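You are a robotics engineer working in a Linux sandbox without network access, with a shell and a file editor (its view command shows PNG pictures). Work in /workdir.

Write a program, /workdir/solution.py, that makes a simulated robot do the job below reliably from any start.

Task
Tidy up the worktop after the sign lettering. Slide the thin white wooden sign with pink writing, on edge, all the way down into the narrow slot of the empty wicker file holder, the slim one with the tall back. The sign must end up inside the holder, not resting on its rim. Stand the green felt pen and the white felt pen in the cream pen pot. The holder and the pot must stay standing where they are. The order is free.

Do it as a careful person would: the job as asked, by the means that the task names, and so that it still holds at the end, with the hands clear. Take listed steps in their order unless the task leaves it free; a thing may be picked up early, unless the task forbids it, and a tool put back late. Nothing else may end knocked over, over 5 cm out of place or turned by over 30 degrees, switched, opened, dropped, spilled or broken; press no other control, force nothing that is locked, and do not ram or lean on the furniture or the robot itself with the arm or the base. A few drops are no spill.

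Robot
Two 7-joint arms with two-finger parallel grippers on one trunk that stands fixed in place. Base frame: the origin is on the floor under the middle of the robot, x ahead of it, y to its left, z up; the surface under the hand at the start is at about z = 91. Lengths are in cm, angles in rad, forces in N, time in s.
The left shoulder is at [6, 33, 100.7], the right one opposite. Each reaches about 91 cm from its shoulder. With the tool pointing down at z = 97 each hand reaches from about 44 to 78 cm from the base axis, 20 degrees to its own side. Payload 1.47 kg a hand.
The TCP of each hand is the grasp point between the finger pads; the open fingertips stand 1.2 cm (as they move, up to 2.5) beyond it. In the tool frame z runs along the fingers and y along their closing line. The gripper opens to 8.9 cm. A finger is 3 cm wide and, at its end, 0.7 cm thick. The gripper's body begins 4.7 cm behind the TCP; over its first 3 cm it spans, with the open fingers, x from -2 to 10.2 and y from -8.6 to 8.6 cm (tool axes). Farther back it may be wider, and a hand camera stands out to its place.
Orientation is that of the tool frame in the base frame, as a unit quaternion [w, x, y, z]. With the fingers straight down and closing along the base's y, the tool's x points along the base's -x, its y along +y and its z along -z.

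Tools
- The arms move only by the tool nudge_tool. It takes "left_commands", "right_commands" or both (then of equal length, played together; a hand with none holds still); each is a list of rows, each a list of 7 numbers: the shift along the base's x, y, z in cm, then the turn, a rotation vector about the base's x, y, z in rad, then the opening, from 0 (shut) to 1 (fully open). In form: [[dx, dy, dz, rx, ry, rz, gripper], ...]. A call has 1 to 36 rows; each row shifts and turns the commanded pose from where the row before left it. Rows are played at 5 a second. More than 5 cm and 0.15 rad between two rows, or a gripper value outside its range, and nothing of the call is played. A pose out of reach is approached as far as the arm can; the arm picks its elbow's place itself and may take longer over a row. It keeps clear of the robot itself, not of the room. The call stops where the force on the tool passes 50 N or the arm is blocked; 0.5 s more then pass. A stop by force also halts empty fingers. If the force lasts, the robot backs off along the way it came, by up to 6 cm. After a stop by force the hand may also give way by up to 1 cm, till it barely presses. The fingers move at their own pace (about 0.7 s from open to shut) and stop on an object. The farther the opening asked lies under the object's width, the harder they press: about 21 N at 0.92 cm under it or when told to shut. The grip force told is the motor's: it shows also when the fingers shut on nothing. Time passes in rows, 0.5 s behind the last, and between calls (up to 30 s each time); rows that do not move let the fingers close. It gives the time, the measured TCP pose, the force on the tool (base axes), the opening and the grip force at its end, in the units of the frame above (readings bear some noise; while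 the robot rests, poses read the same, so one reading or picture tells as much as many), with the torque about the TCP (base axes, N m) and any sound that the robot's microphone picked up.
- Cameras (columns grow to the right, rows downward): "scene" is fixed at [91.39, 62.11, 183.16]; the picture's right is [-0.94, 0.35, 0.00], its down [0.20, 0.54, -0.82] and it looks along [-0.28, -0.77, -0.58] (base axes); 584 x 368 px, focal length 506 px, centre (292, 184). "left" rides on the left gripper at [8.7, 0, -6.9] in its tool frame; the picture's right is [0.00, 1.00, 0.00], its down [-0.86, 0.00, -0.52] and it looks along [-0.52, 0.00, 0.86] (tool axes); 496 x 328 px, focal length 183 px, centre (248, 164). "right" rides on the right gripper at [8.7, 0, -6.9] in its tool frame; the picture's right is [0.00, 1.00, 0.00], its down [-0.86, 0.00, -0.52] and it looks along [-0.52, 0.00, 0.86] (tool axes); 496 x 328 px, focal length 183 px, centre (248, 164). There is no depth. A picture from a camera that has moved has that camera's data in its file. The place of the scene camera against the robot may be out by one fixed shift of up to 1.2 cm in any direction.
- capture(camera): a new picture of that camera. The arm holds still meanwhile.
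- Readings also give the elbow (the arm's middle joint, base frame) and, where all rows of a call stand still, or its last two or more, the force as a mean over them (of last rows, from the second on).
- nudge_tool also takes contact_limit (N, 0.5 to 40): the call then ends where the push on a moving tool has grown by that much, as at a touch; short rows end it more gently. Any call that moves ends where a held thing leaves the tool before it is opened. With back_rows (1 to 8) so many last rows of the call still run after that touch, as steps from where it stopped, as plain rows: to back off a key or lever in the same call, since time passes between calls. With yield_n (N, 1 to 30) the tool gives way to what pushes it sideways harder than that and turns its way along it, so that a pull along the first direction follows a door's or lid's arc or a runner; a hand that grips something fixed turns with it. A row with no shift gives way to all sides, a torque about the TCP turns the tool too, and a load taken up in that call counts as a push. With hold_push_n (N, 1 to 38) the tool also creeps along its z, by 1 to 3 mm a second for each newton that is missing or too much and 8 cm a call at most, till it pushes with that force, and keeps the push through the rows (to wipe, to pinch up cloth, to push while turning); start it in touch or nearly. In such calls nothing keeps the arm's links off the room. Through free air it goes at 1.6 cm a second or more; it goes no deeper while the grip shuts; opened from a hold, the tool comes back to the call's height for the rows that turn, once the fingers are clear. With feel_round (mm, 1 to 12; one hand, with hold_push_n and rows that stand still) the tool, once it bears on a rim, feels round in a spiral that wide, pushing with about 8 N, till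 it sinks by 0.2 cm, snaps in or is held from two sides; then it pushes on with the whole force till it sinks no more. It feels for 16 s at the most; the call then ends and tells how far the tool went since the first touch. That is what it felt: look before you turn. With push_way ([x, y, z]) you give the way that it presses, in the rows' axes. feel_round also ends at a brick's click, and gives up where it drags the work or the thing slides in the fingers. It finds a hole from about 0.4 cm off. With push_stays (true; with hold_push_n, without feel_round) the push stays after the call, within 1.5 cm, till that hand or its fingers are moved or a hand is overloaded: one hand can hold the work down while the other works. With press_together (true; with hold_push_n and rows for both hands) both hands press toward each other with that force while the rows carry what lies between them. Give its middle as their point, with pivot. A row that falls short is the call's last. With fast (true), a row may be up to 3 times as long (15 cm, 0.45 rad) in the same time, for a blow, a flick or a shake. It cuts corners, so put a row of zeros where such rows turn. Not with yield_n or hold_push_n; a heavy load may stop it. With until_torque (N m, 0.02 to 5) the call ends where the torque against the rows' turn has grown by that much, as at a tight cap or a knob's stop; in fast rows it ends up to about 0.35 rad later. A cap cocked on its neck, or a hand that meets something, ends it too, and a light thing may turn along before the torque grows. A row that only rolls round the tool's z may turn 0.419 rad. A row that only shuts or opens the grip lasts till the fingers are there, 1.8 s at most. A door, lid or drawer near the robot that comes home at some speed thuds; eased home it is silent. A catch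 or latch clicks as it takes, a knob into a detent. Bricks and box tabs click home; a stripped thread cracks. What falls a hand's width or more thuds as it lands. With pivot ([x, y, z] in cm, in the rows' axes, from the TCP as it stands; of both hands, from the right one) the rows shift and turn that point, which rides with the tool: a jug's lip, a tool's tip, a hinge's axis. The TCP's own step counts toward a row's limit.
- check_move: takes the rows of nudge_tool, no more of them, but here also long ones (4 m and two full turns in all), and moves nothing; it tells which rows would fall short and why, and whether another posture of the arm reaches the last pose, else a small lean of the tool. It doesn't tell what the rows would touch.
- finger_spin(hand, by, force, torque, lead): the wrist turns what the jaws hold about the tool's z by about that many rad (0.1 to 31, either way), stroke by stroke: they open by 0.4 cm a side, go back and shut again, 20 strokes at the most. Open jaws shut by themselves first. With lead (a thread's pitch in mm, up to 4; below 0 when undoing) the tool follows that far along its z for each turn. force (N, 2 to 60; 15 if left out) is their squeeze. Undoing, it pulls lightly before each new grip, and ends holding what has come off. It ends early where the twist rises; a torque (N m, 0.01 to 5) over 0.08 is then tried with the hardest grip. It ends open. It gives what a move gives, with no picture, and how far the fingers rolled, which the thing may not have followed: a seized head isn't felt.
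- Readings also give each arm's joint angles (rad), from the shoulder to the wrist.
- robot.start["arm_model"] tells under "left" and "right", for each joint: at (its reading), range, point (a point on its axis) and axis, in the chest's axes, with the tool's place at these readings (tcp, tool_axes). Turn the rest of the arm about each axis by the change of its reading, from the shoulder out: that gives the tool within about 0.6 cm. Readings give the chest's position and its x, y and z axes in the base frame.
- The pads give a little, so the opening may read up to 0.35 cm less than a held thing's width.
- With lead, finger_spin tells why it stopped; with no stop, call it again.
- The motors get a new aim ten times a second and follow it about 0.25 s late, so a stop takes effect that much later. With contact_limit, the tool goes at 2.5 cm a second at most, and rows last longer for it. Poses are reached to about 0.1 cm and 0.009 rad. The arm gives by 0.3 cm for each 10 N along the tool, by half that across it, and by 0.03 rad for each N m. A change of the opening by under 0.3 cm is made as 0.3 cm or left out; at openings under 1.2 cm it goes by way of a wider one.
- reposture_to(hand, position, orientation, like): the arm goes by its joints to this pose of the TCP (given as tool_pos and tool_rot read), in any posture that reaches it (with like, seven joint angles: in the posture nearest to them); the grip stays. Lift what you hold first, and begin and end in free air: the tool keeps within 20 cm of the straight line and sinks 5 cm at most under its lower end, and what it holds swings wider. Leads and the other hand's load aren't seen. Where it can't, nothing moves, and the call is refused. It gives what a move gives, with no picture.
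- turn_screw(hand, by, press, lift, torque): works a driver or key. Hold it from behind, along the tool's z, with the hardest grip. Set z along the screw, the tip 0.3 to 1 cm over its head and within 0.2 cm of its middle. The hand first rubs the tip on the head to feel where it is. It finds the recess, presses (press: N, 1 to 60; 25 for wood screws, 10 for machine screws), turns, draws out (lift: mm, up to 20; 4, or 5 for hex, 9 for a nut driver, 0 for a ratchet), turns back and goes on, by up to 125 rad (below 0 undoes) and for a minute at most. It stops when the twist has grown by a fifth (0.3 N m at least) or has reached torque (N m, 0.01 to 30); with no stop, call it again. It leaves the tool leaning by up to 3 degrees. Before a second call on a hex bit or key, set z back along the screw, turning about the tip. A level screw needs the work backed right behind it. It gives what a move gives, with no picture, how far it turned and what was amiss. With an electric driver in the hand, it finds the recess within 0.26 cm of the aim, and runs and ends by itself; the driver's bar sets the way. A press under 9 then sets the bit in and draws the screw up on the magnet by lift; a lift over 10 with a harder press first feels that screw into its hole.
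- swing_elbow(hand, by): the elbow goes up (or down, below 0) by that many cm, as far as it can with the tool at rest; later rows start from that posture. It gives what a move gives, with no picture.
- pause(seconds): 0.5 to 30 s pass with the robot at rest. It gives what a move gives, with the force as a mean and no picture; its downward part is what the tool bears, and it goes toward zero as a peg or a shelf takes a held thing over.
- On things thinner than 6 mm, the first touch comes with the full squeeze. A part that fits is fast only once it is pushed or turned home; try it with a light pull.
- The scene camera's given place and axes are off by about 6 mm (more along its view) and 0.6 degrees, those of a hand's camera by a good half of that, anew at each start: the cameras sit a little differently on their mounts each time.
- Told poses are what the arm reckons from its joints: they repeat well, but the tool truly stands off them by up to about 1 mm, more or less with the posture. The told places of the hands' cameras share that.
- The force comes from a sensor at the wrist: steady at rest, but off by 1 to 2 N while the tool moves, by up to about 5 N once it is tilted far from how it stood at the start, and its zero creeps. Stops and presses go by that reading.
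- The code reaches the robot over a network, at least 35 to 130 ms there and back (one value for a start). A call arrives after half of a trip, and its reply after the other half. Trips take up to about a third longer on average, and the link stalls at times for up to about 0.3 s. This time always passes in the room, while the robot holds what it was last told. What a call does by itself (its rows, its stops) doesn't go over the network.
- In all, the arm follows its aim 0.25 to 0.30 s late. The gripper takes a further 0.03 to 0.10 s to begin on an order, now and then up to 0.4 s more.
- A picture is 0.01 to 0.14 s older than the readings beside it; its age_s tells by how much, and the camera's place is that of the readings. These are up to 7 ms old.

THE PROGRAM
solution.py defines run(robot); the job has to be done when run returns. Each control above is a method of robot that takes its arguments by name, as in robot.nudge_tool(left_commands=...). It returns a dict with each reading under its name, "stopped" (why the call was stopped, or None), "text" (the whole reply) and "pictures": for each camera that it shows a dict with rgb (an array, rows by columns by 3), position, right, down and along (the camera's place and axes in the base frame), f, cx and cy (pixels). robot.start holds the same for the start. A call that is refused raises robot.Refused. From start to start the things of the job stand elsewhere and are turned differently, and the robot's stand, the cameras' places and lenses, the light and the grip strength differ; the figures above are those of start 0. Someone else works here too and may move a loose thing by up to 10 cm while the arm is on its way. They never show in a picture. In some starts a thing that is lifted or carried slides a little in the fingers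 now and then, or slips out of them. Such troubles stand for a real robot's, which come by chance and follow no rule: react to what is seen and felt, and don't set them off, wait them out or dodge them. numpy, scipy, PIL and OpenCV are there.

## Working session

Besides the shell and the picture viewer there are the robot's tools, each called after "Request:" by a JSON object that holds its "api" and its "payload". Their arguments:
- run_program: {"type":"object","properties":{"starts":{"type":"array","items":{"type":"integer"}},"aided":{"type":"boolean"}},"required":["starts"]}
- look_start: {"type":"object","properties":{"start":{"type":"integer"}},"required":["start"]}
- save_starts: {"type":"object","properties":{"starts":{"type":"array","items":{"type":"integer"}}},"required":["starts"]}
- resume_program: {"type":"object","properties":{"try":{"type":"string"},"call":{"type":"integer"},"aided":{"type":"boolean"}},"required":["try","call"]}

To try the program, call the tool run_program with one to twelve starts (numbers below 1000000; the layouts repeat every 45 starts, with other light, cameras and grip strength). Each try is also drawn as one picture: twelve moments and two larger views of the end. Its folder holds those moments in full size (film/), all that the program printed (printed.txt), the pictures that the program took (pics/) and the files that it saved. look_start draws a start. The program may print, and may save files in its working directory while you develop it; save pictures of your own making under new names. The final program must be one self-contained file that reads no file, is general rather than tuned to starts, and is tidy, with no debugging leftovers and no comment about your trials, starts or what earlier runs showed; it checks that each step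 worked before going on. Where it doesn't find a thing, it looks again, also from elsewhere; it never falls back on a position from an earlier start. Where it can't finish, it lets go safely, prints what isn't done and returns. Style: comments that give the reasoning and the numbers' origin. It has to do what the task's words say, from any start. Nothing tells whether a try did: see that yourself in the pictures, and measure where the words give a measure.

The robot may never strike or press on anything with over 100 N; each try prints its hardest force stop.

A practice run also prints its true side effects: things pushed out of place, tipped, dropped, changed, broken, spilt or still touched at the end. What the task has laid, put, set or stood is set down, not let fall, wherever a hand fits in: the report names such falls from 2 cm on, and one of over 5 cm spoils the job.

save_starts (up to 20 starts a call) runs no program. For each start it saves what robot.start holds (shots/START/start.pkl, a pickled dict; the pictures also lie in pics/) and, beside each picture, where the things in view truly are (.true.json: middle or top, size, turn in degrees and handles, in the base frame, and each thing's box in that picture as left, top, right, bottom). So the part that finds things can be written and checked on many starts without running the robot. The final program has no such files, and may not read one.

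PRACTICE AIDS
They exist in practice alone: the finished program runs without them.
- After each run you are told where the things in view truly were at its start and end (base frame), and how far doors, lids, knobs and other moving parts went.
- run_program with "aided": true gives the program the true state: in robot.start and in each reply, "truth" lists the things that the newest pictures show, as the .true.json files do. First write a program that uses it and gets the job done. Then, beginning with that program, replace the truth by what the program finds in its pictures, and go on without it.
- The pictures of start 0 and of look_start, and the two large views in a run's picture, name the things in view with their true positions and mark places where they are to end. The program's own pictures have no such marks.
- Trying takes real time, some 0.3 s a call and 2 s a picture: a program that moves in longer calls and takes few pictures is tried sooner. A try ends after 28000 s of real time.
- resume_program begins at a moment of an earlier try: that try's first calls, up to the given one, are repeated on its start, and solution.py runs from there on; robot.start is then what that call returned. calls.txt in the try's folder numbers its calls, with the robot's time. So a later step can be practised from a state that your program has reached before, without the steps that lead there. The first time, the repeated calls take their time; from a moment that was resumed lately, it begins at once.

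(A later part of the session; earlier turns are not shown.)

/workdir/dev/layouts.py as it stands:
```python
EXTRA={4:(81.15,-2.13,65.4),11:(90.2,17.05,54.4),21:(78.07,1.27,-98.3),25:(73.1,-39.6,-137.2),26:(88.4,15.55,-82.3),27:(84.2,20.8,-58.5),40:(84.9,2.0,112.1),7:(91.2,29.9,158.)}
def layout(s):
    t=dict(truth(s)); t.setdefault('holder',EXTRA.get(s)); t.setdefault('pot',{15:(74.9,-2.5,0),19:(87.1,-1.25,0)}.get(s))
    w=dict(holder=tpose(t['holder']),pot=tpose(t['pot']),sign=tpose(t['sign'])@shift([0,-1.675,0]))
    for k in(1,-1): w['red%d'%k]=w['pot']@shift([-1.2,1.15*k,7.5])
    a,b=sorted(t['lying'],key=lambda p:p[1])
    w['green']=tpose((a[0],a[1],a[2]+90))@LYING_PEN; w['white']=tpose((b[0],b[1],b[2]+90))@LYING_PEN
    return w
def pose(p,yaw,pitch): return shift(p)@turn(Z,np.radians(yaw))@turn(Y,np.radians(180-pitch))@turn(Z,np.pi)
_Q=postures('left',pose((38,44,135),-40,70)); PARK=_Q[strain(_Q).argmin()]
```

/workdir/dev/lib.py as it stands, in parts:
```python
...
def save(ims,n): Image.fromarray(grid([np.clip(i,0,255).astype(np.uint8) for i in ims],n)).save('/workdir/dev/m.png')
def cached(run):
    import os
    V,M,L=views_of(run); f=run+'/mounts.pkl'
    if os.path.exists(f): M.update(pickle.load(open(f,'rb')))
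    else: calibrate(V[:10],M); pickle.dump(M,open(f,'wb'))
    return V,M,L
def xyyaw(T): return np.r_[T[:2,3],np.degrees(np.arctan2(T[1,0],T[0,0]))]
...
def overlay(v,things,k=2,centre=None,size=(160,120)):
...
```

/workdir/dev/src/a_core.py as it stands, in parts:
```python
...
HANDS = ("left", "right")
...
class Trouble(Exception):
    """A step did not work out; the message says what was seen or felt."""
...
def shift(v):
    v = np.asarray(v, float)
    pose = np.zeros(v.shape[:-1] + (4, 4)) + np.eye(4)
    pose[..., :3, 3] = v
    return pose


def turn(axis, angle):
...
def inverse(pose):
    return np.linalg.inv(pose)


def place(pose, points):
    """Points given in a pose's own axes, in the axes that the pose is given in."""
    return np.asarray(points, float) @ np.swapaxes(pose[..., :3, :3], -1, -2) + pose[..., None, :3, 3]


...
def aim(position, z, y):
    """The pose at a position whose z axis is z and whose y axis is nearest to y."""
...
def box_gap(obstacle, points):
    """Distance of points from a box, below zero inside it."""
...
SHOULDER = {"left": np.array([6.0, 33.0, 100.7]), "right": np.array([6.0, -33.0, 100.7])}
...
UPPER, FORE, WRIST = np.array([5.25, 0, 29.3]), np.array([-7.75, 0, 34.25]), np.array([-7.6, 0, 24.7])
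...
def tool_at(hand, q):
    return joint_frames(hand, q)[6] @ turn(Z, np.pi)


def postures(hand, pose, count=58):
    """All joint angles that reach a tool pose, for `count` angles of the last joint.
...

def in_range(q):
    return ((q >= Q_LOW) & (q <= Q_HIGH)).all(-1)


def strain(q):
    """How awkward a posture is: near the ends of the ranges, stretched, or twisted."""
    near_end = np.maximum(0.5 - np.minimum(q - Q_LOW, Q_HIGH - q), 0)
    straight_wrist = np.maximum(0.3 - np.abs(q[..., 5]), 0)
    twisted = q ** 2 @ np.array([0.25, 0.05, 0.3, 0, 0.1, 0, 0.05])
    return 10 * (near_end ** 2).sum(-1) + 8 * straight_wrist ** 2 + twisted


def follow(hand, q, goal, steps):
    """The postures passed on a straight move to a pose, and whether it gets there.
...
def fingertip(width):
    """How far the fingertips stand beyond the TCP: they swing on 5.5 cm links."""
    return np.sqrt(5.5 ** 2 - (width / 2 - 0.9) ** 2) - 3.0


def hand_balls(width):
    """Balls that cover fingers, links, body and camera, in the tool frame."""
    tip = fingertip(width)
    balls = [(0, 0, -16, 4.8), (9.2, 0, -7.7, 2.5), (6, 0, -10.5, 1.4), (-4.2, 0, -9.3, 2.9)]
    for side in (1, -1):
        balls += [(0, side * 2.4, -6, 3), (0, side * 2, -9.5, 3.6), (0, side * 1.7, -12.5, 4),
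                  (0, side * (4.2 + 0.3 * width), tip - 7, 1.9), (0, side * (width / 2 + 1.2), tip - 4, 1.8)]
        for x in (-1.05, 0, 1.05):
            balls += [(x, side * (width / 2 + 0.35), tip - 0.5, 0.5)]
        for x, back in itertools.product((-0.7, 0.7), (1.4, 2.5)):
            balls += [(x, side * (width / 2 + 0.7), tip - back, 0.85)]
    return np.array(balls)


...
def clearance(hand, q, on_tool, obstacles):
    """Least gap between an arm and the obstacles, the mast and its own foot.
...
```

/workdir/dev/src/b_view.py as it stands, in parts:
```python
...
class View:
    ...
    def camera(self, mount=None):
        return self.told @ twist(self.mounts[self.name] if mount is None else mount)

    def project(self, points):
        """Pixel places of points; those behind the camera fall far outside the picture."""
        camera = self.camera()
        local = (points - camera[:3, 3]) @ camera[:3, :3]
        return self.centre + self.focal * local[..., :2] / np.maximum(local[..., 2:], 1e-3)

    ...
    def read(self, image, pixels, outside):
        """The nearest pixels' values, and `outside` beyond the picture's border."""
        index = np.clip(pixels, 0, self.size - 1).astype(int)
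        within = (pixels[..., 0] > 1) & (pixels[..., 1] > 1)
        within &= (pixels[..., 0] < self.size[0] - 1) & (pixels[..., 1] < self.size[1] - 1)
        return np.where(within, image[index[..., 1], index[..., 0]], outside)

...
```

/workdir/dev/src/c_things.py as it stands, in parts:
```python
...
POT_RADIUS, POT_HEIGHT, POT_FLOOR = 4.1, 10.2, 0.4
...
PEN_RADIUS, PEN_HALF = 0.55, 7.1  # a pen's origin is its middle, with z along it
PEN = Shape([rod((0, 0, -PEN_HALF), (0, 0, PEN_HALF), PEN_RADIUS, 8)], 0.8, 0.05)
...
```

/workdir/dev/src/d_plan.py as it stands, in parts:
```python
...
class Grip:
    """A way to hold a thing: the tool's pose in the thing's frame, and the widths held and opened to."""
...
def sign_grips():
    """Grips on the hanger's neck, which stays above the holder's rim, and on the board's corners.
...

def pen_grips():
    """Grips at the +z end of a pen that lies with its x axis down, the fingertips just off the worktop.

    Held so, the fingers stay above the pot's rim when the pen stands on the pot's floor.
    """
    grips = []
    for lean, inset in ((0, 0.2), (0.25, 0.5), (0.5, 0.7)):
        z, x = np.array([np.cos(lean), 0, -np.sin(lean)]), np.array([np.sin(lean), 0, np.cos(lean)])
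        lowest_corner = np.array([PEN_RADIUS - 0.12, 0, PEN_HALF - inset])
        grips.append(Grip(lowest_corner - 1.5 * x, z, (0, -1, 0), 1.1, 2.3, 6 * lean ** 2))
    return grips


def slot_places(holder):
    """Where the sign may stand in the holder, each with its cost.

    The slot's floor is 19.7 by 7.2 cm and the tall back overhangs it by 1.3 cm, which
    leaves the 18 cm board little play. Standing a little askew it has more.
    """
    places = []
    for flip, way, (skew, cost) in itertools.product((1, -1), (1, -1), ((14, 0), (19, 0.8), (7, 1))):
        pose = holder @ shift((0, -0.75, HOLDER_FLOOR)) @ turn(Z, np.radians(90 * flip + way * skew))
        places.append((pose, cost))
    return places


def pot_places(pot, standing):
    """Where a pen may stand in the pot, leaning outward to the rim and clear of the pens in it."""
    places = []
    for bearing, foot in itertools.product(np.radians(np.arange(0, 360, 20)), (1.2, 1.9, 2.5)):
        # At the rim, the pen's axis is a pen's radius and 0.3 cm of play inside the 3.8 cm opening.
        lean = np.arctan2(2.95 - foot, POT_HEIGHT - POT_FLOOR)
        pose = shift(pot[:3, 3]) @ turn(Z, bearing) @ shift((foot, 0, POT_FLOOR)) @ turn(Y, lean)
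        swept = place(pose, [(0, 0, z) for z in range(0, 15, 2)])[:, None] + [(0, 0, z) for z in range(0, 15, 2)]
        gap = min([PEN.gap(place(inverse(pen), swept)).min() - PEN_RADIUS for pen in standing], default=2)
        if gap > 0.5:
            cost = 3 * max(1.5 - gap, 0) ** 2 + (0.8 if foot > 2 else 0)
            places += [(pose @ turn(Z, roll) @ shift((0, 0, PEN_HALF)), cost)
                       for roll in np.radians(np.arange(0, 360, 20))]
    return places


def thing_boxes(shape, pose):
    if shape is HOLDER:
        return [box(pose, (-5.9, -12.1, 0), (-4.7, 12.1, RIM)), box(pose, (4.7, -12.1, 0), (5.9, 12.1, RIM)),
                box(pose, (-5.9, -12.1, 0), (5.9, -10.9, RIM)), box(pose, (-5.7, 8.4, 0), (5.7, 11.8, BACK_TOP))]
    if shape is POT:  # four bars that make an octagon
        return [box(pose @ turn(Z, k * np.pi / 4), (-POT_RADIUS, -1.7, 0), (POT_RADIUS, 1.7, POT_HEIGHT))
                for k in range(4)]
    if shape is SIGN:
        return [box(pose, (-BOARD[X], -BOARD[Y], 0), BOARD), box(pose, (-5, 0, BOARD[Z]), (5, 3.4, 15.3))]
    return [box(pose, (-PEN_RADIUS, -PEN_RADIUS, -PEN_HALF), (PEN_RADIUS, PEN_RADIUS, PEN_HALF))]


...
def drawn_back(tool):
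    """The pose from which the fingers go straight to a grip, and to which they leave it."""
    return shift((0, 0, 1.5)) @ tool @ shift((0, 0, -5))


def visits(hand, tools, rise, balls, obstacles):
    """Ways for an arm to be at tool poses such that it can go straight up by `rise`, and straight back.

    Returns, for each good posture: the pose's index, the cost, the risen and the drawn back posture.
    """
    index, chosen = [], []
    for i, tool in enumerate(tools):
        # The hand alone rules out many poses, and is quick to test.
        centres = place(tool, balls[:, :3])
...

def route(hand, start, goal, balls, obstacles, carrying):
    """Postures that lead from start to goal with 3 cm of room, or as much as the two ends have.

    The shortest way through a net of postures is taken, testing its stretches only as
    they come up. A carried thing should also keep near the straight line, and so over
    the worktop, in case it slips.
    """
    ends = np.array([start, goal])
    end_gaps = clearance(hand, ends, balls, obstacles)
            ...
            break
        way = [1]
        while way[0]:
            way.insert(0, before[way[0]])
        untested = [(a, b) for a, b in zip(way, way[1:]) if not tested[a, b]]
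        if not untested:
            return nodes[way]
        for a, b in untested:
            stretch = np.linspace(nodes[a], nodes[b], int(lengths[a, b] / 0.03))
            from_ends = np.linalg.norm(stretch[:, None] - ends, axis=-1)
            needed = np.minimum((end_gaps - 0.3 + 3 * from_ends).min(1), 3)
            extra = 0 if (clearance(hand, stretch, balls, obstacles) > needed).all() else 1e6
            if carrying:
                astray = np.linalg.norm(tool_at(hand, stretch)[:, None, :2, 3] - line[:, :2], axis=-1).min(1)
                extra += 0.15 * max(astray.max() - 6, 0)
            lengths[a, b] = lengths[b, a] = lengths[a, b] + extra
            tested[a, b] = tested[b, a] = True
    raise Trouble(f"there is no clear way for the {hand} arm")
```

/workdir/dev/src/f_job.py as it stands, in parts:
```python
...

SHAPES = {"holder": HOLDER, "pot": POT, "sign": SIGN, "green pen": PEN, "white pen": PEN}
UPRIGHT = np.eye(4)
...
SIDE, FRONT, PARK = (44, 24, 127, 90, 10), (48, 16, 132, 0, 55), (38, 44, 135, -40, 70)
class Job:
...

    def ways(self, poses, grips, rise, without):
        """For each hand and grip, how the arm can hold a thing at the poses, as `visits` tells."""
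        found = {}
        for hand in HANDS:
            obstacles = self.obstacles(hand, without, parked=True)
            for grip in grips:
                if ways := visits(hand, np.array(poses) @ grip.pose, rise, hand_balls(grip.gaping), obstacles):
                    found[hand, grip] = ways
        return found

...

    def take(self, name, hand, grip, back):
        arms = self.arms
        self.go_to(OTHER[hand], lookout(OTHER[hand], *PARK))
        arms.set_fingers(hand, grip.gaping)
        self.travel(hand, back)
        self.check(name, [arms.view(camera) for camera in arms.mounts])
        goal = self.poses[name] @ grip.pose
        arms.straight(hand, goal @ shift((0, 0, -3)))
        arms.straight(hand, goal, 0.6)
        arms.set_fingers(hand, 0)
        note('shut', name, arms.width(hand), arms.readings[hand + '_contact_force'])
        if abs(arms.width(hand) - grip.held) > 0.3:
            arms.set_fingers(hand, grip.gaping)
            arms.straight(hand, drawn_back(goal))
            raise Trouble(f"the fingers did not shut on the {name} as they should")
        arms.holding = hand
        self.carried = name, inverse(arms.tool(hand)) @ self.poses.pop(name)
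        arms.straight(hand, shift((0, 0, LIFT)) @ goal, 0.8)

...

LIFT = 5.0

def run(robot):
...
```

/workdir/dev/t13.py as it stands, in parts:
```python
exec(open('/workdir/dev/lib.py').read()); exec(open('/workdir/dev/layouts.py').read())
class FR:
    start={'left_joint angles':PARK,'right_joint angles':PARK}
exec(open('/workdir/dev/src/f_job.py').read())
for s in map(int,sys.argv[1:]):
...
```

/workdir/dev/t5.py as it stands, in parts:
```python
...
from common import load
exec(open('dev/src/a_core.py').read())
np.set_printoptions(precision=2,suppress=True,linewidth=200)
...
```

View /workdir/dev/m.png

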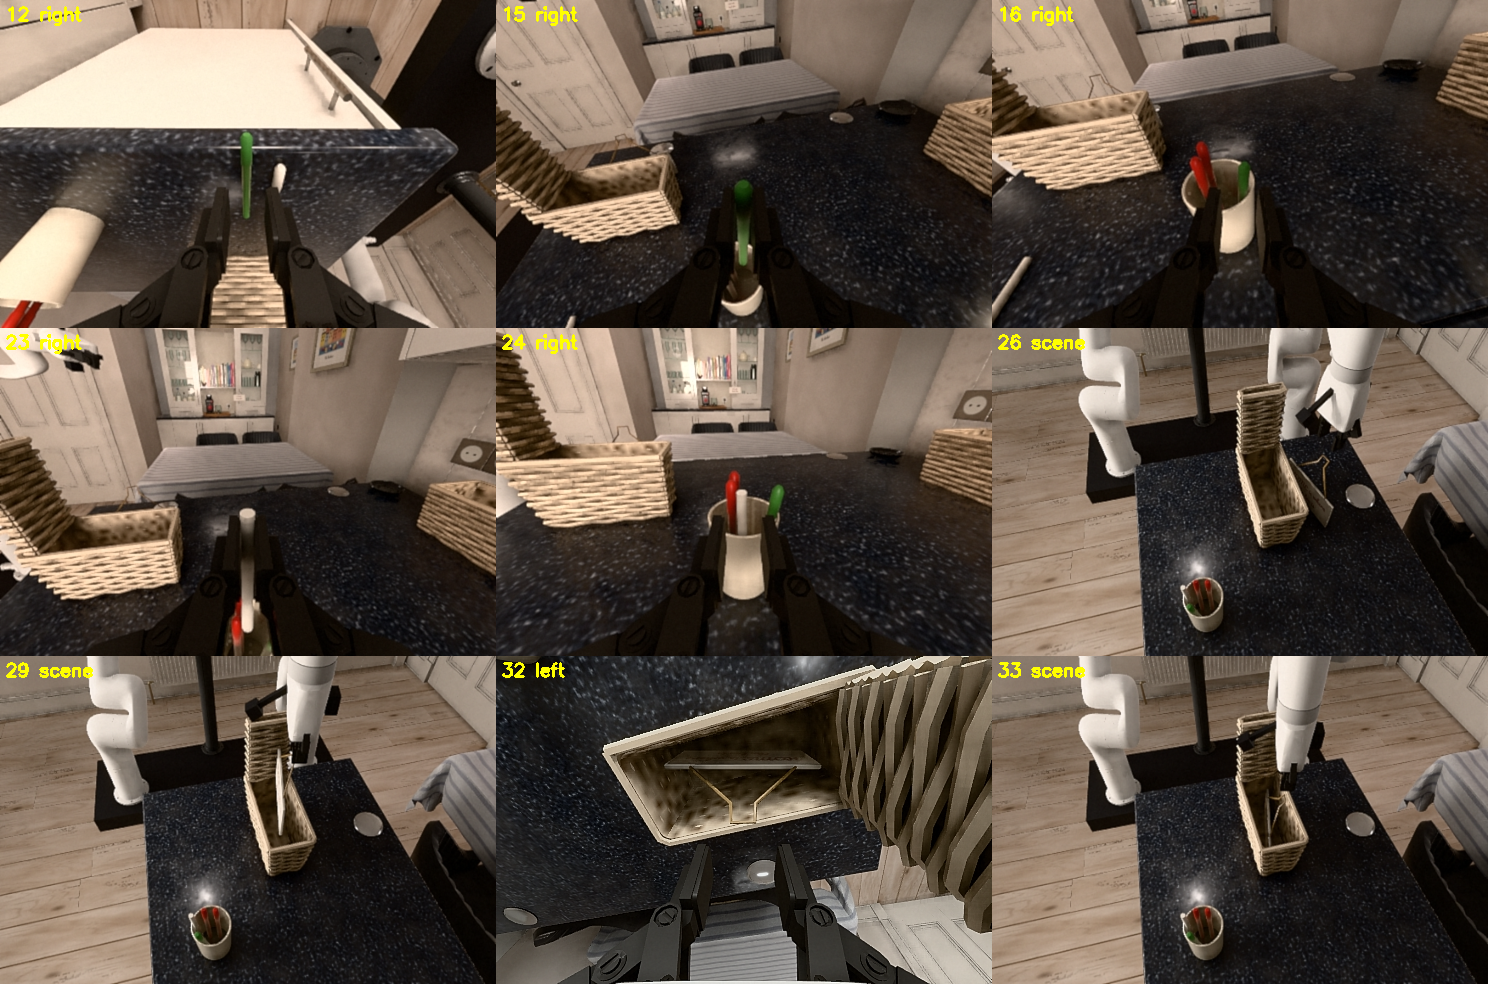

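```bash
cd /workdir; cat > dev/t14.py <<'E'
exec(open('/workdir/dev/lib.py').read()); exec(open('/workdir/dev/layouts.py').read())
class FR:
    start={'left_joint angles':PARK,'right_joint angles':PARK}
exec(open('/workdir/dev/src/f_job.py').read())
for s in map(int,sys.argv[1:]):
    w=layout(s); j=Job(FR()); j.poses={'holder':w['holder'],'pot':w['pot'],'sign':w['sign'],'green pen':w['green'],'white pen':w['white']}; j.standing={'r1':w['red1'],'r2':w['red-1']}
    print(s,'holder',xyyaw(w['holder']),'pot',xyyaw(w['pot']),'sign',xyyaw(w['sign']),'green',w['green'][:2,3],w['green'][:2,2],'white',w['white'][:2,3])
    G=pen_grips()
    for n in('green pen','white pen'):
        p=j.poses[n]; t=j.ways([p,p@turn(X,np.pi)],G,5,[n]); print('  ',n,{(h[0],G.index(g)):len(v) for (h,g),v in t.items()})
    P=pot_places(j.poses['pot'],j.standing.values())
    t=j.ways([p for p,_ in P],G,15.4,[]); print('   put',len(P),{(h[0],G.index(g)):len(v) for (h,g),v in t.items()})
E
OMP_NUM_THREADS=1 python dev/t14.py 17 37 40 10 > /tmp/a & OMP_NUM_THREADS=1 python dev/t14.py 12 19 35 42 > /tmp/b; wait; cat /tmp/a /tmp/b
```

```text
17 holder [ 54.   18.1 -12. ] pot [76.2 13.8 68. ] sign [48.59 38.25 10.  ] green [ 55.5 -11. ] [0. 1.] white [52.  -7.1]
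   green pen {('r', 0): 5, ('r', 1): 5, ('r', 2): 5}
   white pen {('l', 0): 5, ('r', 0): 5, ('r', 1): 5, ('r', 2): 5}
   put 450 {('l', 1): 23, ('l', 2): 48}
37 holder [ 66.6  12.6 -76. ] pot [ 85.2 -10.3  30. ] sign [  43.26   23.66 -121.  ] green [ 60.5 -21. ] [0. 1.] white [ 57.  -17.1]
   green pen {('l', 2): 5, ('r', 0): 10, ('r', 1): 10, ('r', 2): 10}
   white pen {('l', 1): 5, ('r', 0): 10, ('r', 1): 10, ('r', 2): 5}
   put 432 {}
40 holder [ 84.9   2.  112.1] pot [ 85.9 -21.    7. ] sign [  68.98   27.79 -162.  ] green [ 60.5 -21. ] [0. 1.] white [ 57.  -17.1]
   green pen {('l', 2): 5, ('r', 0): 10, ('r', 1): 10, ('r', 2): 10}
   white pen {('l', 1): 5, ('l', 2): 5, ('r', 0): 10, ('r', 1): 10, ('r', 2): 10}
   put 450 {}
10 holder [ 59.9  11.1 137. ] pot [84.5 -7.7  9. ] sign [68.56 32.79 61.  ] green [ 55.5 -16. ] [0. 1.] white [ 52.  -12.1]
   green pen {('r', 0): 5, ('r', 1): 5, ('r', 2): 5}
   white pen {('r', 0): 5, ('r', 1): 5, ('r', 2): 5}
   put 450 {('r', 1): 10}
12 holder [ 62.6   6.7 -68. ] pot [ 82.8 -13.7  96. ] sign [  38.48   20.89 -122.  ] green [ 50.5 -26. ] [0. 1.] white [ 47.  -22.1]
   green pen {('l', 1): 5, ('l', 2): 5, ('r', 0): 10, ('r', 1): 10, ('r', 2): 10}
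   white pen {('l', 0): 5, ('l', 1): 5, ('l', 2): 5, ('r', 0): 10, ('r', 1): 9, ('r', 2): 10}
   put 450 {('l', 1): 8, ('l', 2): 56, ('r', 0): 116, ('r', 1): 165, ('r', 2): 221}
19 holder [  42.9   15.8 -101. ] pot [87.1  -1.25  0.  ] sign [  48.56   40.31 -127.  ] green [ 55.5 -11. ] [0. 1.] white [52.  -7.1]
   green pen {('l', 0): 5, ('r', 0): 10, ('r', 1): 5, ('r', 2): 5}
   white pen {('l', 0): 5, ('r', 0): 5, ('r', 1): 5, ('r', 2): 5}
   put 468 {('r', 0): 8, ('r', 1): 9, ('r', 2): 10}
35 holder [  49.     6.7 -138. ] pot [85.7 -9.9 73. ] sign [  69.81   18.12 -108.  ] green [ 55.5 -21. ] [0. 1.] white [ 52.  -17.1]
   green pen {('r', 0): 5, ('r', 1): 5, ('r', 2): 5}
   white pen {('r', 0): 5, ('r', 1): 5, ('r', 2): 4}
   put 450 {('r', 1): 6, ('r', 2): 14}
42 holder [ 53.5   3.3 -88. ] pot [  79.8   -2.6 -118. ] sign [76.59 16.12 28.  ] green [ 55.5 -16. ] [0. 1.] white [ 52.  -12.1]
   green pen {('r', 0): 5, ('r', 1): 5, ('r', 2): 5}
   white pen {('r', 0): 5, ('r', 1): 5, ('r', 2): 5}
   put 468 {('l', 1): 8, ('r', 0): 349, ('r', 1): 320, ('r', 2): 280}
```

```bash
cd /workdir; cat > dev/t15.py <<'E'
exec(open('/workdir/dev/lib.py').read())
V,M,L=cached('runs/019_start16')
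ims=[]
for i in (24,32):
    v=V[i]; st=L[i]['st']; h=v.name; T=tool_at(h,st[h+'_joint angles']); w=st[h+'_opening']
    wq,x,y,z=st[h+'_tool_rot']; T=shift(st[h+'_tool_pos']); T[:3,:3]=Rotation.from_quat([x,y,z,wq]).as_matrix()
    k=50; yy,zz=np.meshgrid(np.arange(-7,7,1/k),np.arange(4,-7,-1/k))
    P=place(T,np.stack([np.full_like(yy,1.5),yy,zz],-1).reshape(-1,3)).reshape(*yy.shape,3)
    im=cv2.remap(v.rgb,(v.project(P)-.5).astype(np.float32),None,cv2.INTER_CUBIC)
    im=(255*(im.clip(0,255)/255)**.5).astype(np.uint8).copy()
    for b in hand_balls(w):
        if b[1]>0: cv2.circle(im,(int((b[1]+7)*k),int((4-b[2])*k)),int(b[3]*k),(255,0,255),1)
    for a in range(-6,1):
        for c in range(-6,4): cv2.circle(im,(int((a-w/2+7)*k),int((4-c)*k)),2,(255,255,0),-1)
    ims.append(im); print(w,fingertip(w))
save(ims,2)
E
python dev/t15.py
```

```text
2.28 2.494761141305416
4.2 2.3674947601278564
```

View /workdir/dev/m.png

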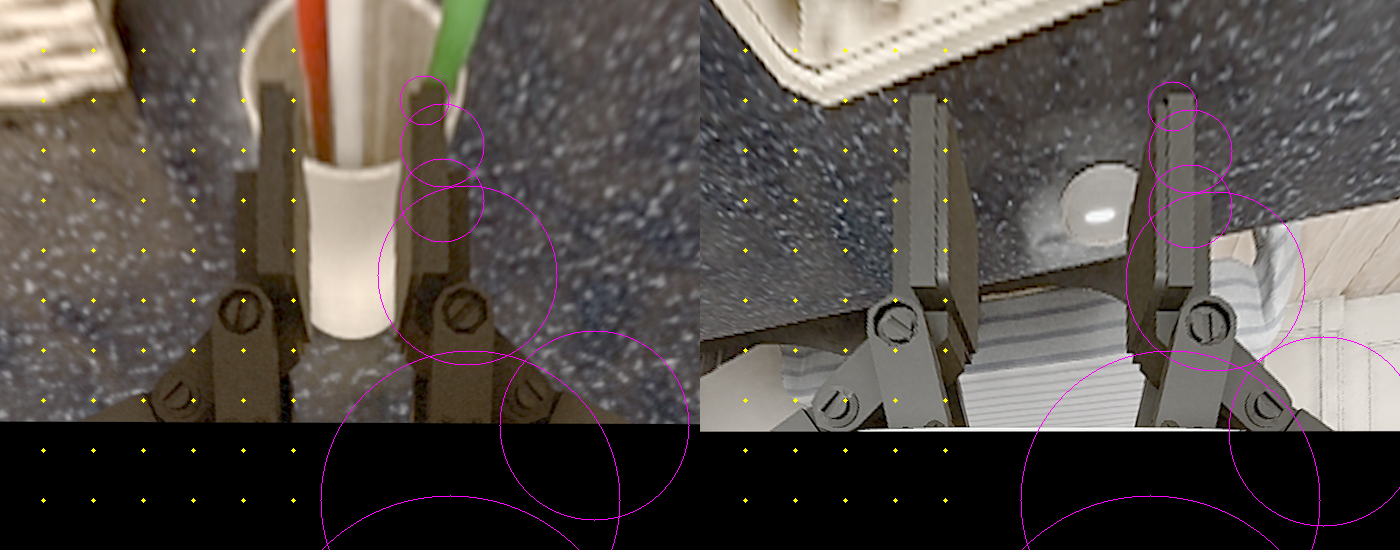

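```bash
cd /workdir; python - <<'E'
import re
p='dev/src/a_core.py'; s=open(p).read()
a=s.index('    for side in (1, -1):\n        balls += [(0, side * 2.4'); b=s.index('    return np.array(balls)\n')
s=s[:a]+'''    for side in (1, -1):
        balls += [(0, side * 2.4, -6, 3), (0, side * 2, -9.5, 3.6), (0, side * 1.7, -12.5, 4),
                  (0, side * (4.2 + 0.3 * width), tip - 7.3, 1.9), (0, side * (width / 2 + 1.8), tip - 5.9, 1.6)]
        # A finger is 0.7 cm thick for its last 1.8 cm, and 1.3 cm up to its link.
        for xs, out, back, radius in (((-1.05, 0, 1.05), 0.33, (0.5, 1.4), 0.5), ((-0.8, 0.8), 0.62, (2.4, 3.5), 0.75),
                                      ((-0.7, 0.7), 1.0, (4.7,), 0.95)):
            balls += [(x, side * (width / 2 + out), tip - z, radius) for x in xs for z in back]
'''+s[b:]
s=s.replace('''def in_range(q):''','''def stretch(hand, tools):
    """The least distance from shoulder to wrist with which tool poses can be reached."""
    home = place(inverse(tools), [SHOULDER[hand]])[..., 0, :]
    return np.hypot(np.hypot(home[..., X], home[..., Y]) + WRIST[X], home[..., Z] + WRIST[Z])


def in_range(q):''')
open(p,'w').write(s)

p='dev/src/d_plan.py'; s=open(p).read()
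a=s.index('def pen_grips'); b=s.index('def slot_places')
s=s[:a]+'''def pen_grips():
    """Grips at the +z end of a pen that lies with its x axis down, the fingertips just off the worktop.

    Held so, the fingers stay above the pot's rim when the pen stands on the pot's floor.
    """
    grips = []
    for lean, inset in ((0, -0.2), (0.25, 0), (0.5, 0.3)):
        z, x = np.array([np.cos(lean), 0, -np.sin(lean)]), np.array([np.sin(lean), 0, np.cos(lean)])
        lowest_corner = np.array([PEN_RADIUS - 0.12, 0, PEN_HALF - inset])
        grips.append(Grip(lowest_corner - 1.5 * x, z, (0, -1, 0), 1.0, 2.3, 6 * lean ** 2))
    return grips


'''+s[b:]
a=s.index('def pot_places'); b=s.index('def thing_boxes')
s=s[:a]+'''def pot_places(pot, standing):
    """Where a pen may stand in the pot, leaning on the rim and clear of the pens in it, each with its cost.

    A pen that leans straight outward stays as it is put; another may slide along the rim.
    """
    places = []
    rolls = turn(Z, np.radians(np.arange(0, 360, 12))) @ shift((0, 0, PEN_HALF))
    for bearing, foot, askew in itertools.product(np.radians(np.arange(0, 360, 15)), (1.0, 1.8, 2.5), (0, -0.5, 0.5)):
        # At the rim, the pen's axis is a pen's radius and 0.3 cm of play inside the 3.8 cm opening.
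        low = np.array([foot * np.cos(askew), foot * np.sin(askew), POT_FLOOR])
        pose = shift(pot[:3, 3]) @ turn(Z, bearing) @ aim(low, (2.95, 0, POT_HEIGHT) - low, (0, 1, 0))
        swept = place(pose, [(0, 0, z) for z in range(0, 15)])[:, None] + [(0, 0, z) for z in range(0, 15, 2)]
        gap = min([PEN.gap(place(inverse(pen), swept)).min() - PEN_RADIUS for pen in standing], default=2)
        if gap > 0.4:
            cost = 3 * max(1.5 - gap, 0) ** 2 + (0.8 if foot > 2 else 0) + abs(askew)
            places += [(rolled, cost) for rolled in pose @ rolls]
    return places


'''+s[b:]
a=s.index('def visits'); b=s.index('def route')
s=s[:a]+'''def cramped(gap):
    return 0.7 * np.maximum(2 - gap, 0) ** 2 + 4 * np.maximum(0.8 - gap, 0)


def promising(hand, tools, costs, rise, balls, obstacles):
    """Indices of tool poses in reach where the hand alone has room: the best few from each direction."""
    far = np.maximum(stretch(hand, tools), stretch(hand, shift((0, 0, rise)) @ tools))
    index = np.flatnonzero(far < np.linalg.norm(UPPER) + np.linalg.norm(FORE))
    centres = place(tools[index], balls[:, :3])
    gap = np.min([(box_gap(obstacle, centres) - balls[:, 3]).min(1) for obstacle in obstacles], 0)
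    rank = costs[index] + cramped(gap) + 0.3 * np.maximum(far[index] - 60, 0)
    best = {}
    for i in index[gap > 0.2][np.argsort(rank[gap > 0.2])]:
        best.setdefault(tuple(np.round(tools[i, :3, 1:3] * (1, 4)).ravel()), []).append(i)
    return [i for similar in best.values() for i in similar[:3]]


def visits(hand, tools, costs, rise, balls, obstacles):
    """Ways for an arm to be at tool poses such that it can go straight up by `rise`, and straight back.

    Returns, for each good posture: the pose's index, the cost, the risen and the drawn back posture.
    """
    index, chosen = [], []
    for i in promising(hand, tools, costs, rise, balls, obstacles):
        q = postures(hand, tools[i])
        if len(q):
            q = q[np.argsort(strain(q))]
            q = q[clearance(hand, q, balls, obstacles) > 0.2]
        for _ in range(5):
            if len(q):
                index.append(i)
                chosen.append(q[0])
                q = q[np.abs(q - q[0]).max(1) > 0.45]
    if not index:
        return []
    index, q = np.array(index), np.array(chosen)
    up, can_rise = follow(hand, q, shift((0, 0, rise)) @ tools[index], 4)
    out, can_leave = follow(hand, q, drawn_back(tools[index]), 2)
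    paths = np.concatenate([up, out], 1)
    gap = clearance(hand, paths, balls, obstacles).min(1)
    cost = costs[index] + strain(paths).max(1) + cramped(gap)
    good = can_rise & can_leave & (gap > 0.2)
    return list(zip(index[good], cost[good], up[good, -1], out[good, -1]))


'''+s[b:]
s=s.replace("stretch = np.linspace(nodes[a]","passed = np.linspace(nodes[a]").replace("norm(stretch[:, None]","norm(passed[:, None]").replace("clearance(hand, stretch,","clearance(hand, passed,").replace("tool_at(hand, stretch)","tool_at(hand, passed)")
open(p,'w').write(s)

p='dev/src/f_job.py'; s=open(p).read()
a=s.index('    def ways('); b=s.index('    def take(')
s=s[:a]+'''    def ways(self, places, grips, rise, without, taking):
        """For each hand and grip, how the arm can hold a thing at the places, as `visits` tells."""
        found = {}
        poses, costs = map(np.array, zip(*places))
        for hand in HANDS:
            obstacles = self.obstacles(hand, without, parked=True)
            for grip in grips:
                balls = hand_balls(grip.gaping if taking else grip.held + LOOSE)
                if ways := visits(hand, poses @ grip.pose, costs, rise, balls, obstacles):
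                    found[hand, grip] = ways
        return found

    def choose(self, name, grips, places, rise):
        """The easiest hand, grip, and postures that serve both to take a thing and to put it in a place."""
        pose = self.poses[name]
        alike = [pose] if name == "sign" else [pose, pose @ turn(X, np.pi)]  # a pen is taken at either end
        takes = self.ways([(p, 0) for p in alike], grips, LIFT, [name], True)
        puts = self.ways(places, {grip for _, grip in takes}, rise, [name], False)
        options = []
        for hand, grip in takes.keys() & puts.keys():
            for (i, take, risen, back), (j, put, above, _) in itertools.product(takes[hand, grip], puts[hand, grip]):
                cost = take + put + grip.cost + 0.15 * np.abs(risen - above).sum()
                options.append((cost, hand, grip, alike[i], back, places[j][0], above))
        if not options:
            raise Trouble(f"no grip serves for the {name}")
        return min(options, key=lambda option: option[0])

'''+s[b:]
s=s.replace("LIFT = 5.0","LIFT = 5.0\nLOOSE=0.7")
open(p,'w').write(s)
E
OMP_NUM_THREADS=1 python dev/t13.py 17 37 40 10 2 11 6 > /tmp/a & OMP_NUM_THREADS=1 python dev/t13.py 12 19 35 42 34 26 16 > /tmp/b; wait; cat /tmp/a /tmp/b
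```

```text
17 green 5.1 r w1.0 z[ 0.88  0.   -0.48] 1s | white 7.1 r w1.0 z[ 0.97  0.   -0.25] 0s | sign 1.5 l w2.7 z[ 0.   -0.22 -0.98] 1s
37 green 4.4 r w1.0 z[ 0.97  0.   -0.25] 1s | white 5.7 r w1.0 z[ 0.97  0.   -0.25] 0s | sign 1.8 l w2.7 z[ 0.   -0.42 -0.91] 1s
40 green 4.3 r w1.0 z[ 0.97  0.   -0.25] 1s | white 6.2 r w1.0 z[ 0.97  0.   -0.25] 0s | sign NONE
10 green 3.9 r w1.0 z[ 0.97  0.   -0.25] 1s | white 6.6 r w1.0 z[ 0.97  0.   -0.25] 0s | sign 0.8 l w2.7 z[ 0.   -0.22 -0.98] 1s
2 green 1.6 r w1.0 z[ 0.97  0.   -0.25] 3s | white 2.5 r w1.0 z[ 0.97  0.   -0.25] 2s | sign NONE
11 green 1.8 r w1.0 z[1. 0. 0.] 4s | white 2.2 r w1.0 z[ 0.97  0.   -0.25] 2s | sign NONE
6 green 2.3 r w1.0 z[ 0.97  0.   -0.25] 2s | white 4.7 r w1.0 z[ 0.97  0.   -0.25] 1s | sign 6.7 l w0.4 z[-0.87 -0.31 -0.39] 0s
12 green 2.0 r w1.0 z[ 0.97  0.   -0.25] 2s | white 5.8 r w1.0 z[ 0.97  0.   -0.25] 0s | sign 1.8 l w2.7 z[ 0.    0.42 -0.91] 1s
19 green 4.7 r w1.0 z[1. 0. 0.] 1s | white 6.1 r w1.0 z[ 0.97  0.   -0.25] 0s | sign 0.6 l w2.7 z[ 0.  0. -1.] 2s
35 green 2.6 r w1.0 z[ 0.97  0.   -0.25] 1s | white 8.0 r w1.0 z[1. 0. 0.] 0s | sign 1.0 l w2.7 z[ 0.    0.61 -0.79] 1s
42 green 1.6 r w1.0 z[ 0.97  0.   -0.25] 1s | white 5.7 r w1.0 z[ 0.88  0.   -0.48] 0s | sign 1.4 l w2.7 z[ 0.   -0.77 -0.64] 1s
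34 green 2.3 r w1.0 z[ 0.97  0.   -0.25] 2s | white 4.5 r w1.0 z[ 0.97  0.   -0.25] 1s | sign NONE
26 green 1.6 r w1.0 z[ 0.97  0.   -0.25] 2s | white 3.5 r w1.0 z[ 0.97  0.   -0.25] 1s | sign 4.0 l w0.4 z[ 0.71 -0.44 -0.56] 0s
16 green 1.9 r w1.0 z[ 0.97  0.   -0.25] 3s | white 3.3 r w1.0 z[ 0.97  0.   -0.25] 2s | sign 0.9 l w2.7 z[ 0.  0. -1.] 2s
```

```bash
cd /workdir; cat > dev/t16.py <<'E'
exec(open('/workdir/dev/lib.py').read()); exec(open('/workdir/dev/layouts.py').read())
class FR:
    start={'left_joint angles':PARK,'right_joint angles':PARK}
exec(open('/workdir/dev/src/f_job.py').read())
def nm(g): return f"{ {2.7:'A',0.4:'F',0.6:'C'}[g.held]}({g.pose[0,2]:.1f},{g.pose[1,2]:.1f})"
for s in map(int,sys.argv[1:]):
    w=layout(s); j=Job(FR()); j.poses={'holder':w['holder'],'pot':w['pot'],'sign':w['sign']}; j.standing={'r1':w['red1'],'r2':w['red-1']}
    print(s,'holder',xyyaw(w['holder']),'pot',xyyaw(w['pot']),'sign',xyyaw(w['sign']))
    G=sign_grips()
    t=j.ways([(w['sign'],0)],G,5,['sign'],True); print('  take',sorted({(h[0]+nm(g),round(float(min(x[1] for x in v)))) for (h,g),v in t.items()}))
    t=j.ways(slot_places(w['holder']),G,13.6,['sign'],False); print('  put',sorted({(h[0]+nm(g),round(float(min(x[1] for x in v)))) for (h,g),v in t.items()}))
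E
OMP_NUM_THREADS=1 python dev/t16.py 2 11 6 > /tmp/a & OMP_NUM_THREADS=1 python dev/t16.py 34 40 26 > /tmp/b; wait; cat /tmp/a /tmp/b | tr -d "'"
```

```text
2 holder [ 53.9  27.4 -78. ] pot [ 69.8  -0.3 153. ] sign [ 80.5   30.41 123.  ]
  take [(lC(-0.5,0.0), 0), (lC(-0.8,0.0), 0), (lC(-1.0,0.0), 1)]
  put [(lA(0.0,-0.2), 1), (lA(0.0,-0.4), 1), (lA(0.0,-0.6), 1), (lA(0.0,-0.8), 1), (lA(0.0,-0.9), 1), (lA(0.0,-1.0), 1), (lA(0.0,-1.0), 3), (lA(0.0,0.0), 0), (lA(0.0,0.2), 1), (lA(0.0,0.4), 0), (lA(0.0,0.6), 0), (lA(0.0,0.8), 0), (lA(0.0,0.9), 0), (lA(0.0,0.9), 1), (lA(0.0,1.0), 4), (lA(0.0,1.0), 5), (lF(-0.3,-0.6), 1), (lF(-0.5,-0.5), 0), (lF(-0.5,-0.5), 1), (lF(-0.7,-0.4), 1), (lF(-0.7,-0.4), 5), (lF(-0.9,-0.3), 2), (lF(0.0,-0.6), 0), (lF(0.0,-0.6), 1), (lF(0.3,-0.6), 1), (lF(0.5,-0.5), 1), (lF(0.7,-0.4), 1), (lF(0.7,-0.4), 5), (lF(0.9,-0.3), 3), (rA(0.0,-0.8), 1), (rA(0.0,-0.9), 1), (rA(0.0,-1.0), 1), (rA(0.0,-1.0), 3), (rA(0.0,0.9), 0), (rA(0.0,0.9), 1), (rA(0.0,1.0), 3), (rA(0.0,1.0), 5), (rF(-0.3,-0.6), 1), (rF(-0.5,-0.5), 1), (rF(-0.7,-0.4), 1), (rF(-0.7,-0.4), 5), (rF(-0.9,-0.3), 3)]
11 holder [90.2  17.05 54.4 ] pot [ 68.1  -7.3 160. ] sign [  65.19   25.4  -147.  ]
  take [(lA(0.0,0.2), 0), (lA(0.0,0.4), 0), (lA(0.0,0.6), 0), (lA(0.0,0.8), 0), (lA(0.0,0.9), 0), (lA(0.0,0.9), 1), (lA(0.0,1.0), 0), (lA(0.0,1.0), 1), (lC(-0.5,0.0), 1), (lC(-0.8,0.0), 0), (lC(-0.8,0.0), 1), (lC(-1.0,0.0), 2), (lC(0.0,0.0), 0), (lF(-0.5,-0.5), 3), (lF(-0.7,-0.4), 0), (lF(-0.9,-0.3), 0), (lF(-0.9,-0.3), 1), (rC(-0.5,0.0), 0), (rC(-0.5,0.0), 1), (rC(-0.8,0.0), 0), (rC(-0.8,0.0), 1), (rC(-1.0,0.0), 1), (rF(-0.7,-0.4), 0), (rF(-0.7,-0.4), 1), (rF(-0.9,-0.3), 1)]
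  put []
6 holder [ 53.   13.2 -42. ] pot [82. -3. 77.] sign [ 78.97  24.96 125.  ]
  take [(lC(-0.5,0.0), 0), (lC(-0.8,0.0), 0), (lC(-1.0,0.0), 1), (lF(-0.7,-0.4), 3), (lF(-0.9,-0.3), 0), (lF(-0.9,-0.3), 1)]
  put [(lA(0.0,-0.2), 0), (lA(0.0,-0.2), 1), (lA(0.0,-0.4), 1), (lA(0.0,-0.4), 2), (lA(0.0,-0.6), 1), (lA(0.0,-0.6), 2), (lA(0.0,-0.8), 2), (lA(0.0,-0.9), 2), (lA(0.0,-1.0), 2), (lA(0.0,-1.0), 3), (lA(0.0,-1.0), 4), (lA(0.0,-1.0), 5), (lA(0.0,-1.0), 6), (lA(0.0,0.0), 1), (lA(0.0,0.2), 1), (lA(0.0,0.2), 2), (lA(0.0,0.4), 0), (lA(0.0,0.4), 1), (lA(0.0,0.6), 0), (lA(0.0,0.6), 1), (lA(0.0,0.8), 1), (lA(0.0,0.9), 1), (lA(0.0,0.9), 2), (lA(0.0,1.0), 4), (lA(0.0,1.0), 6), (lF(-0.3,-0.6), 1), (lF(-0.5,-0.5), 1), (lF(-0.5,-0.5), 4), (lF(-0.7,-0.4), 1), (lF(-0.7,-0.4), 5), (lF(-0.9,-0.3), 4), (lF(0.0,-0.6), 1), (lF(0.3,-0.6), 1), (lF(0.5,-0.5), 1), (lF(0.7,-0.4), 1), (lF(0.7,-0.4), 4), (lF(0.9,-0.3), 3), (rA(0.0,-0.8), 3), (rA(0.0,-0.9), 2), (rA(0.0,-1.0), 1), (rA(0.0,-1.0), 2), (rA(0.0,-1.0), 3), (rA(0.0,0.8), 2), (rA(0.0,0.8), 3), (rA(0.0,0.9), 1), (rA(0.0,0.9), 2), (rA(0.0,1.0), 4), (rA(0.0,1.0), 6), (rF(-0.3,-0.6), 1), (rF(-0.3,-0.6), 3), (rF(-0.5,-0.5), 0), (rF(-0.5,-0.5), 2), (rF(-0.7,-0.4), 1), (rF(-0.7,-0.4), 6), (rF(-0.9,-0.3), 2), (rF(0.3,-0.6), 1), (rF(0.3,-0.6), 5), (rF(0.5,-0.5), 1), (rF(0.5,-0.5), 3), (rF(0.7,-0.4), 1), (rF(0.7,-0.4), 5), (rF(0.9,-0.3), 3)]
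34 holder [ 86.2  -7.  -51. ] pot [ 75.6 -33.6  79. ] sign [ 78.73  28.69 -93.  ]
  take [(lA(0.0,0.6), 0), (lA(0.0,0.6), 2), (lA(0.0,0.8), 0), (lA(0.0,0.8), 1), (lA(0.0,0.9), 1), (lA(0.0,1.0), 0), (lA(0.0,1.0), 1), (lA(0.0,1.0), 2)]
  put [(lA(0.0,-0.9), 4), (lA(0.0,-1.0), 1), (lA(0.0,-1.0), 2), (lA(0.0,-1.0), 4), (lA(0.0,-1.0), 5), (rF(0.7,-0.4), 1), (rF(0.7,-0.4), 5), (rF(0.9,-0.3), 2)]
40 holder [ 84.9   2.  112.1] pot [ 85.9 -21.    7. ] sign [  68.98   27.79 -162.  ]
  take [(lA(0.0,0.4), 0), (lA(0.0,0.6), 0), (lA(0.0,0.8), 0), (lA(0.0,0.9), 0), (lA(0.0,1.0), 0), (lA(0.0,1.0), 1), (lC(-0.5,0.0), 0), (lC(-0.5,0.0), 1), (lC(-0.8,0.0), 1), (lC(-1.0,0.0), 3), (lC(0.0,0.0), 0), (lC(0.0,0.0), 1), (lF(-0.5,-0.5), 0), (lF(-0.5,-0.5), 1), (lF(-0.7,-0.4), 0), (lF(-0.9,-0.3), 0), (lF(-0.9,-0.3), 1), (rC(-0.8,0.0), 0), (rC(-1.0,0.0), 1), (rF(-0.7,-0.4), 1), (rF(-0.9,-0.3), 1)]
  put [(lA(0.0,-1.0), 2), (lA(0.0,-1.0), 3), (lF(0.7,-0.4), 7)]
26 holder [ 88.4   15.55 -82.3 ] pot [  82.2    2.2 -169. ] sign [ 69.55  24.09 100.  ]
  take [(lA(0.0,-0.2), 0), (lA(0.0,-0.2), 1), (lA(0.0,-0.4), 0), (lA(0.0,-0.4), 1), (lA(0.0,-0.6), 0), (lA(0.0,-0.6), 1), (lA(0.0,-0.8), 0), (lA(0.0,-0.8), 1), (lA(0.0,-0.9), 1), (lA(0.0,-1.0), 0), (lA(0.0,-1.0), 1), (lA(0.0,-1.0), 2), (lA(0.0,-1.0), 3), (lC(-0.5,0.0), 0), (lC(-0.8,0.0), 0), (lC(-1.0,0.0), 0), (lC(0.0,0.0), 0), (lF(-0.3,-0.6), 1), (lF(-0.5,-0.5), 1), (lF(-0.7,-0.4), 0), (lF(-0.7,-0.4), 1), (lF(-0.9,-0.3), 0), (lF(-0.9,-0.3), 1), (lF(0.0,-0.6), 0), (lF(0.3,-0.6), 0), (lF(0.3,-0.6), 1), (lF(0.5,-0.5), 0), (lF(0.5,-0.5), 1), (lF(0.7,-0.4), 0), (lF(0.7,-0.4), 1), (lF(0.9,-0.3), 1), (rA(0.0,-0.9), 1), (rA(0.0,-1.0), 1), (rF(0.5,-0.5), 1), (rF(0.7,-0.4), 0), (rF(0.9,-0.3), 0), (rF(0.9,-0.3), 1)]
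  put [(lF(0.7,-0.4), 1), (lF(0.7,-0.4), 5), (lF(0.9,-0.3), 2)]
```

```bash
cd /workdir; cat > dev/t17.py <<'E'
exec(open('/workdir/dev/lib.py').read()); exec(open('/workdir/dev/layouts.py').read())
w=layout(11); H=w['holder']; G=sign_grips()
for z in (0.6,7,14.2):
  for skew,y in((14,-.75),(19,-.75),(19,0.3),(22,-.4),(26,-.3)):
    best=[]
    for flip,way,g in itertools.product((1,-1),(1,-1),G):
        if g.held!=2.7: continue
        P=H@shift((0,y,z))@turn(Z,np.radians(90*flip+way*skew))
        best.append((round(float(stretch('left',P@g.pose)),2),flip,way,g.pose[:3,2].round(2).tolist()))
    print(z,skew,y,sorted(best)[0])
E
python dev/t17.py; grep -h "truly\|find holder" runs/017_start11/*.txt | cut -c1-300 | head
```

```text
0.6 14 -0.75 (65.02, 1, -1, [0.0, -0.98, 0.17])
0.6 19 -0.75 (63.06, 1, -1, [0.0, -0.98, 0.17])
0.6 19 0.3 (62.03, 1, -1, [0.0, -0.98, 0.17])
0.6 22 -0.4 (61.65, 1, -1, [0.0, -0.98, 0.17])
0.6 26 -0.3 (60.25, 1, -1, [0.0, -0.98, 0.17])
7 14 -0.75 (65.49, 1, -1, [0.0, -0.98, 0.17])
7 19 -0.75 (63.56, 1, -1, [0.0, -0.98, 0.17])
7 19 0.3 (62.54, 1, -1, [0.0, -0.98, 0.17])
7 22 -0.4 (62.17, 1, -1, [0.0, -0.98, 0.17])
7 26 -0.3 (60.79, 1, -1, [0.0, -0.98, 0.17])
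14.2 14 -0.75 (66.68, 1, -1, [0.0, -0.98, 0.17])
14.2 19 -0.75 (64.79, 1, -1, [0.0, -0.98, 0.17])
14.2 19 0.3 (63.79, 1, -1, [0.0, -0.98, 0.17])
14.2 22 -0.4 (63.42, 1, -1, [0.0, -0.98, 0.17])
14.2 26 -0.3 (62.08, 1, -1, [0.0, -0.98, 0.17])
```

```bash
cd /workdir; for d in runs/005_start12 runs/010_start13 runs/010_start23 runs/010_start32 runs/011_start23 runs/012_start13 runs/012_start23 runs/012_start58 runs/012_start68 runs/012_start103; do echo "== $d"; grep -n -i -B2 "left the tool\|lost" $d/printed.txt | sed 's/  */ /g' | cut -c1-190 | head -4; done
```

```text
== runs/005_start12
51-chest position: [-0.0, -0.01, 100.69]
52-chest axes: [[1.0, 0.0, 0.0], [0.0, 1.0, 0.0], [0.0, 0.0, 1.0]]
53:go left [ 41.1 19.2 112.3] err [-0.04 0.05 -0.03] 0.11 F [0.5, -0.1, -0.1] open 1.68 0.0 stopped in row 4 (left hand): the held thing left the tool; the commanded pose is now the measured
--
== runs/010_start13
8-go left [ 43.2 8. 109.5] err [-0.02 -0.02 -0.04] 0.36 F [0.0, 0.3, -0.4] open 2.72 27.1 None []
9-## lift2 in tool [-1.17 -0. 8.83] z 100.6 yaw -70.0 tilt 0 open 2.72 27.1 [0.0, 0.3, -0.4] None
10:go left [ 43.2 8. 119.5] err [-0.02 -0.04 -4.04] 0.44 F [0.0, 0.2, 0.9] open 0.0 15.3 stopped in row 4 (left hand): the held thing left the tool; the commanded pose is now the measured on
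11:## lift12 in tool [-4.96 -0.18 22.4 ] z 93.0 yaw -71.0 tilt 90 open 0.0 15.3 [0.0, 0.2, 0.9] stopped in row 4 (left hand): the held thing left the tool; the commanded pose is now the meas
== runs/010_start23
6-go left [ 39.4 28.3 100.1] err [0. 0. 0.01] 0.11 F [0.0, -0.1, 0.9] open 0.6 26.9 None []
7-## shut in tool [8. 1.67 1.39] z 98.7 yaw 172.0 tilt 0 open 0.6 26.9 [0.0, -0.1, 0.9] None
8:go left [ 39.4 28.3 102.1] err [0.05 0.01 0. ] 0.12 F [-0.1, -0.1, 0.5] open 0.0 22.7 stopped in row 5 (left hand): the held thing left the tool; the commanded pose is now the measured one
9:## lift2 in tool [7.64 1.64 3.39] z 98.7 yaw 172.0 tilt 0 open 0.0 22.7 [-0.1, -0.1, 0.5] stopped in row 5 (left hand): the held thing left the tool; the commanded pose is now the measured
== runs/010_start32
6-go left [ 34.3 11.5 106.7] err [ 0. 0. -0.01] 0.0 F [-0.3, -0.1, 0.1] open 0.41 24.6 None []
7-## shut in tool [-0.08 3.25 7.64] z 98.7 yaw 153.0 tilt 0 open 0.41 24.6 [-0.3, -0.1, 0.1] None
8:go left [ 34.2 11.5 108.6] err [-0.05 -0.05 0. ] 0.16 F [-0.4, 0.0, -0.2] open 0.0 21.3 stopped in row 5 (left hand): the held thing left the tool; the commanded pose is now the measured o
9:## lift2 in tool [-0.21 1.32 18.81] z 93.0 yaw 153.0 tilt 90 open 0.0 21.3 [-0.4, 0.0, -0.2] stopped in row 5 (left hand): the held thing left the tool; the commanded pose is now the measu
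== runs/011_start23
== runs/012_start13
== runs/012_start23
== runs/012_start58
== runs/012_start68
== runs/012_start103
```

```bash
cd /workdir; cp -r dev/src dev/src_v1; cat > dev/t18.py <<'E'
exec(open('/workdir/dev/lib.py').read())
V,M,L=cached('runs/019_start16')
ims=[]
for i in (34,35,36,37,38,39,40,24):
    v=V[i]; d=np.linalg.norm(v.camera()[:3,3]-[71,-11.7,103]); n=int(16*v.focal/d)
    im=overlay(v,[],k=240/n,centre=(71,-11.7,101),size=(n,n)); ims.append(cv2.resize(im,(240,240)))
for i in (34,35,36,37,38,39,40,32):
    v=V[i]; d=np.linalg.norm(v.camera()[:3,3]-[47.7,8.8,103]); n=int(30*v.focal/d)
    im=overlay(v,[],k=240/n,centre=(47.7,8.8,103),size=(n,n)); ims.append(cv2.resize(im,(240,240)))
save(ims,4)
E
python dev/t18.py
```

```text
(no output)
```

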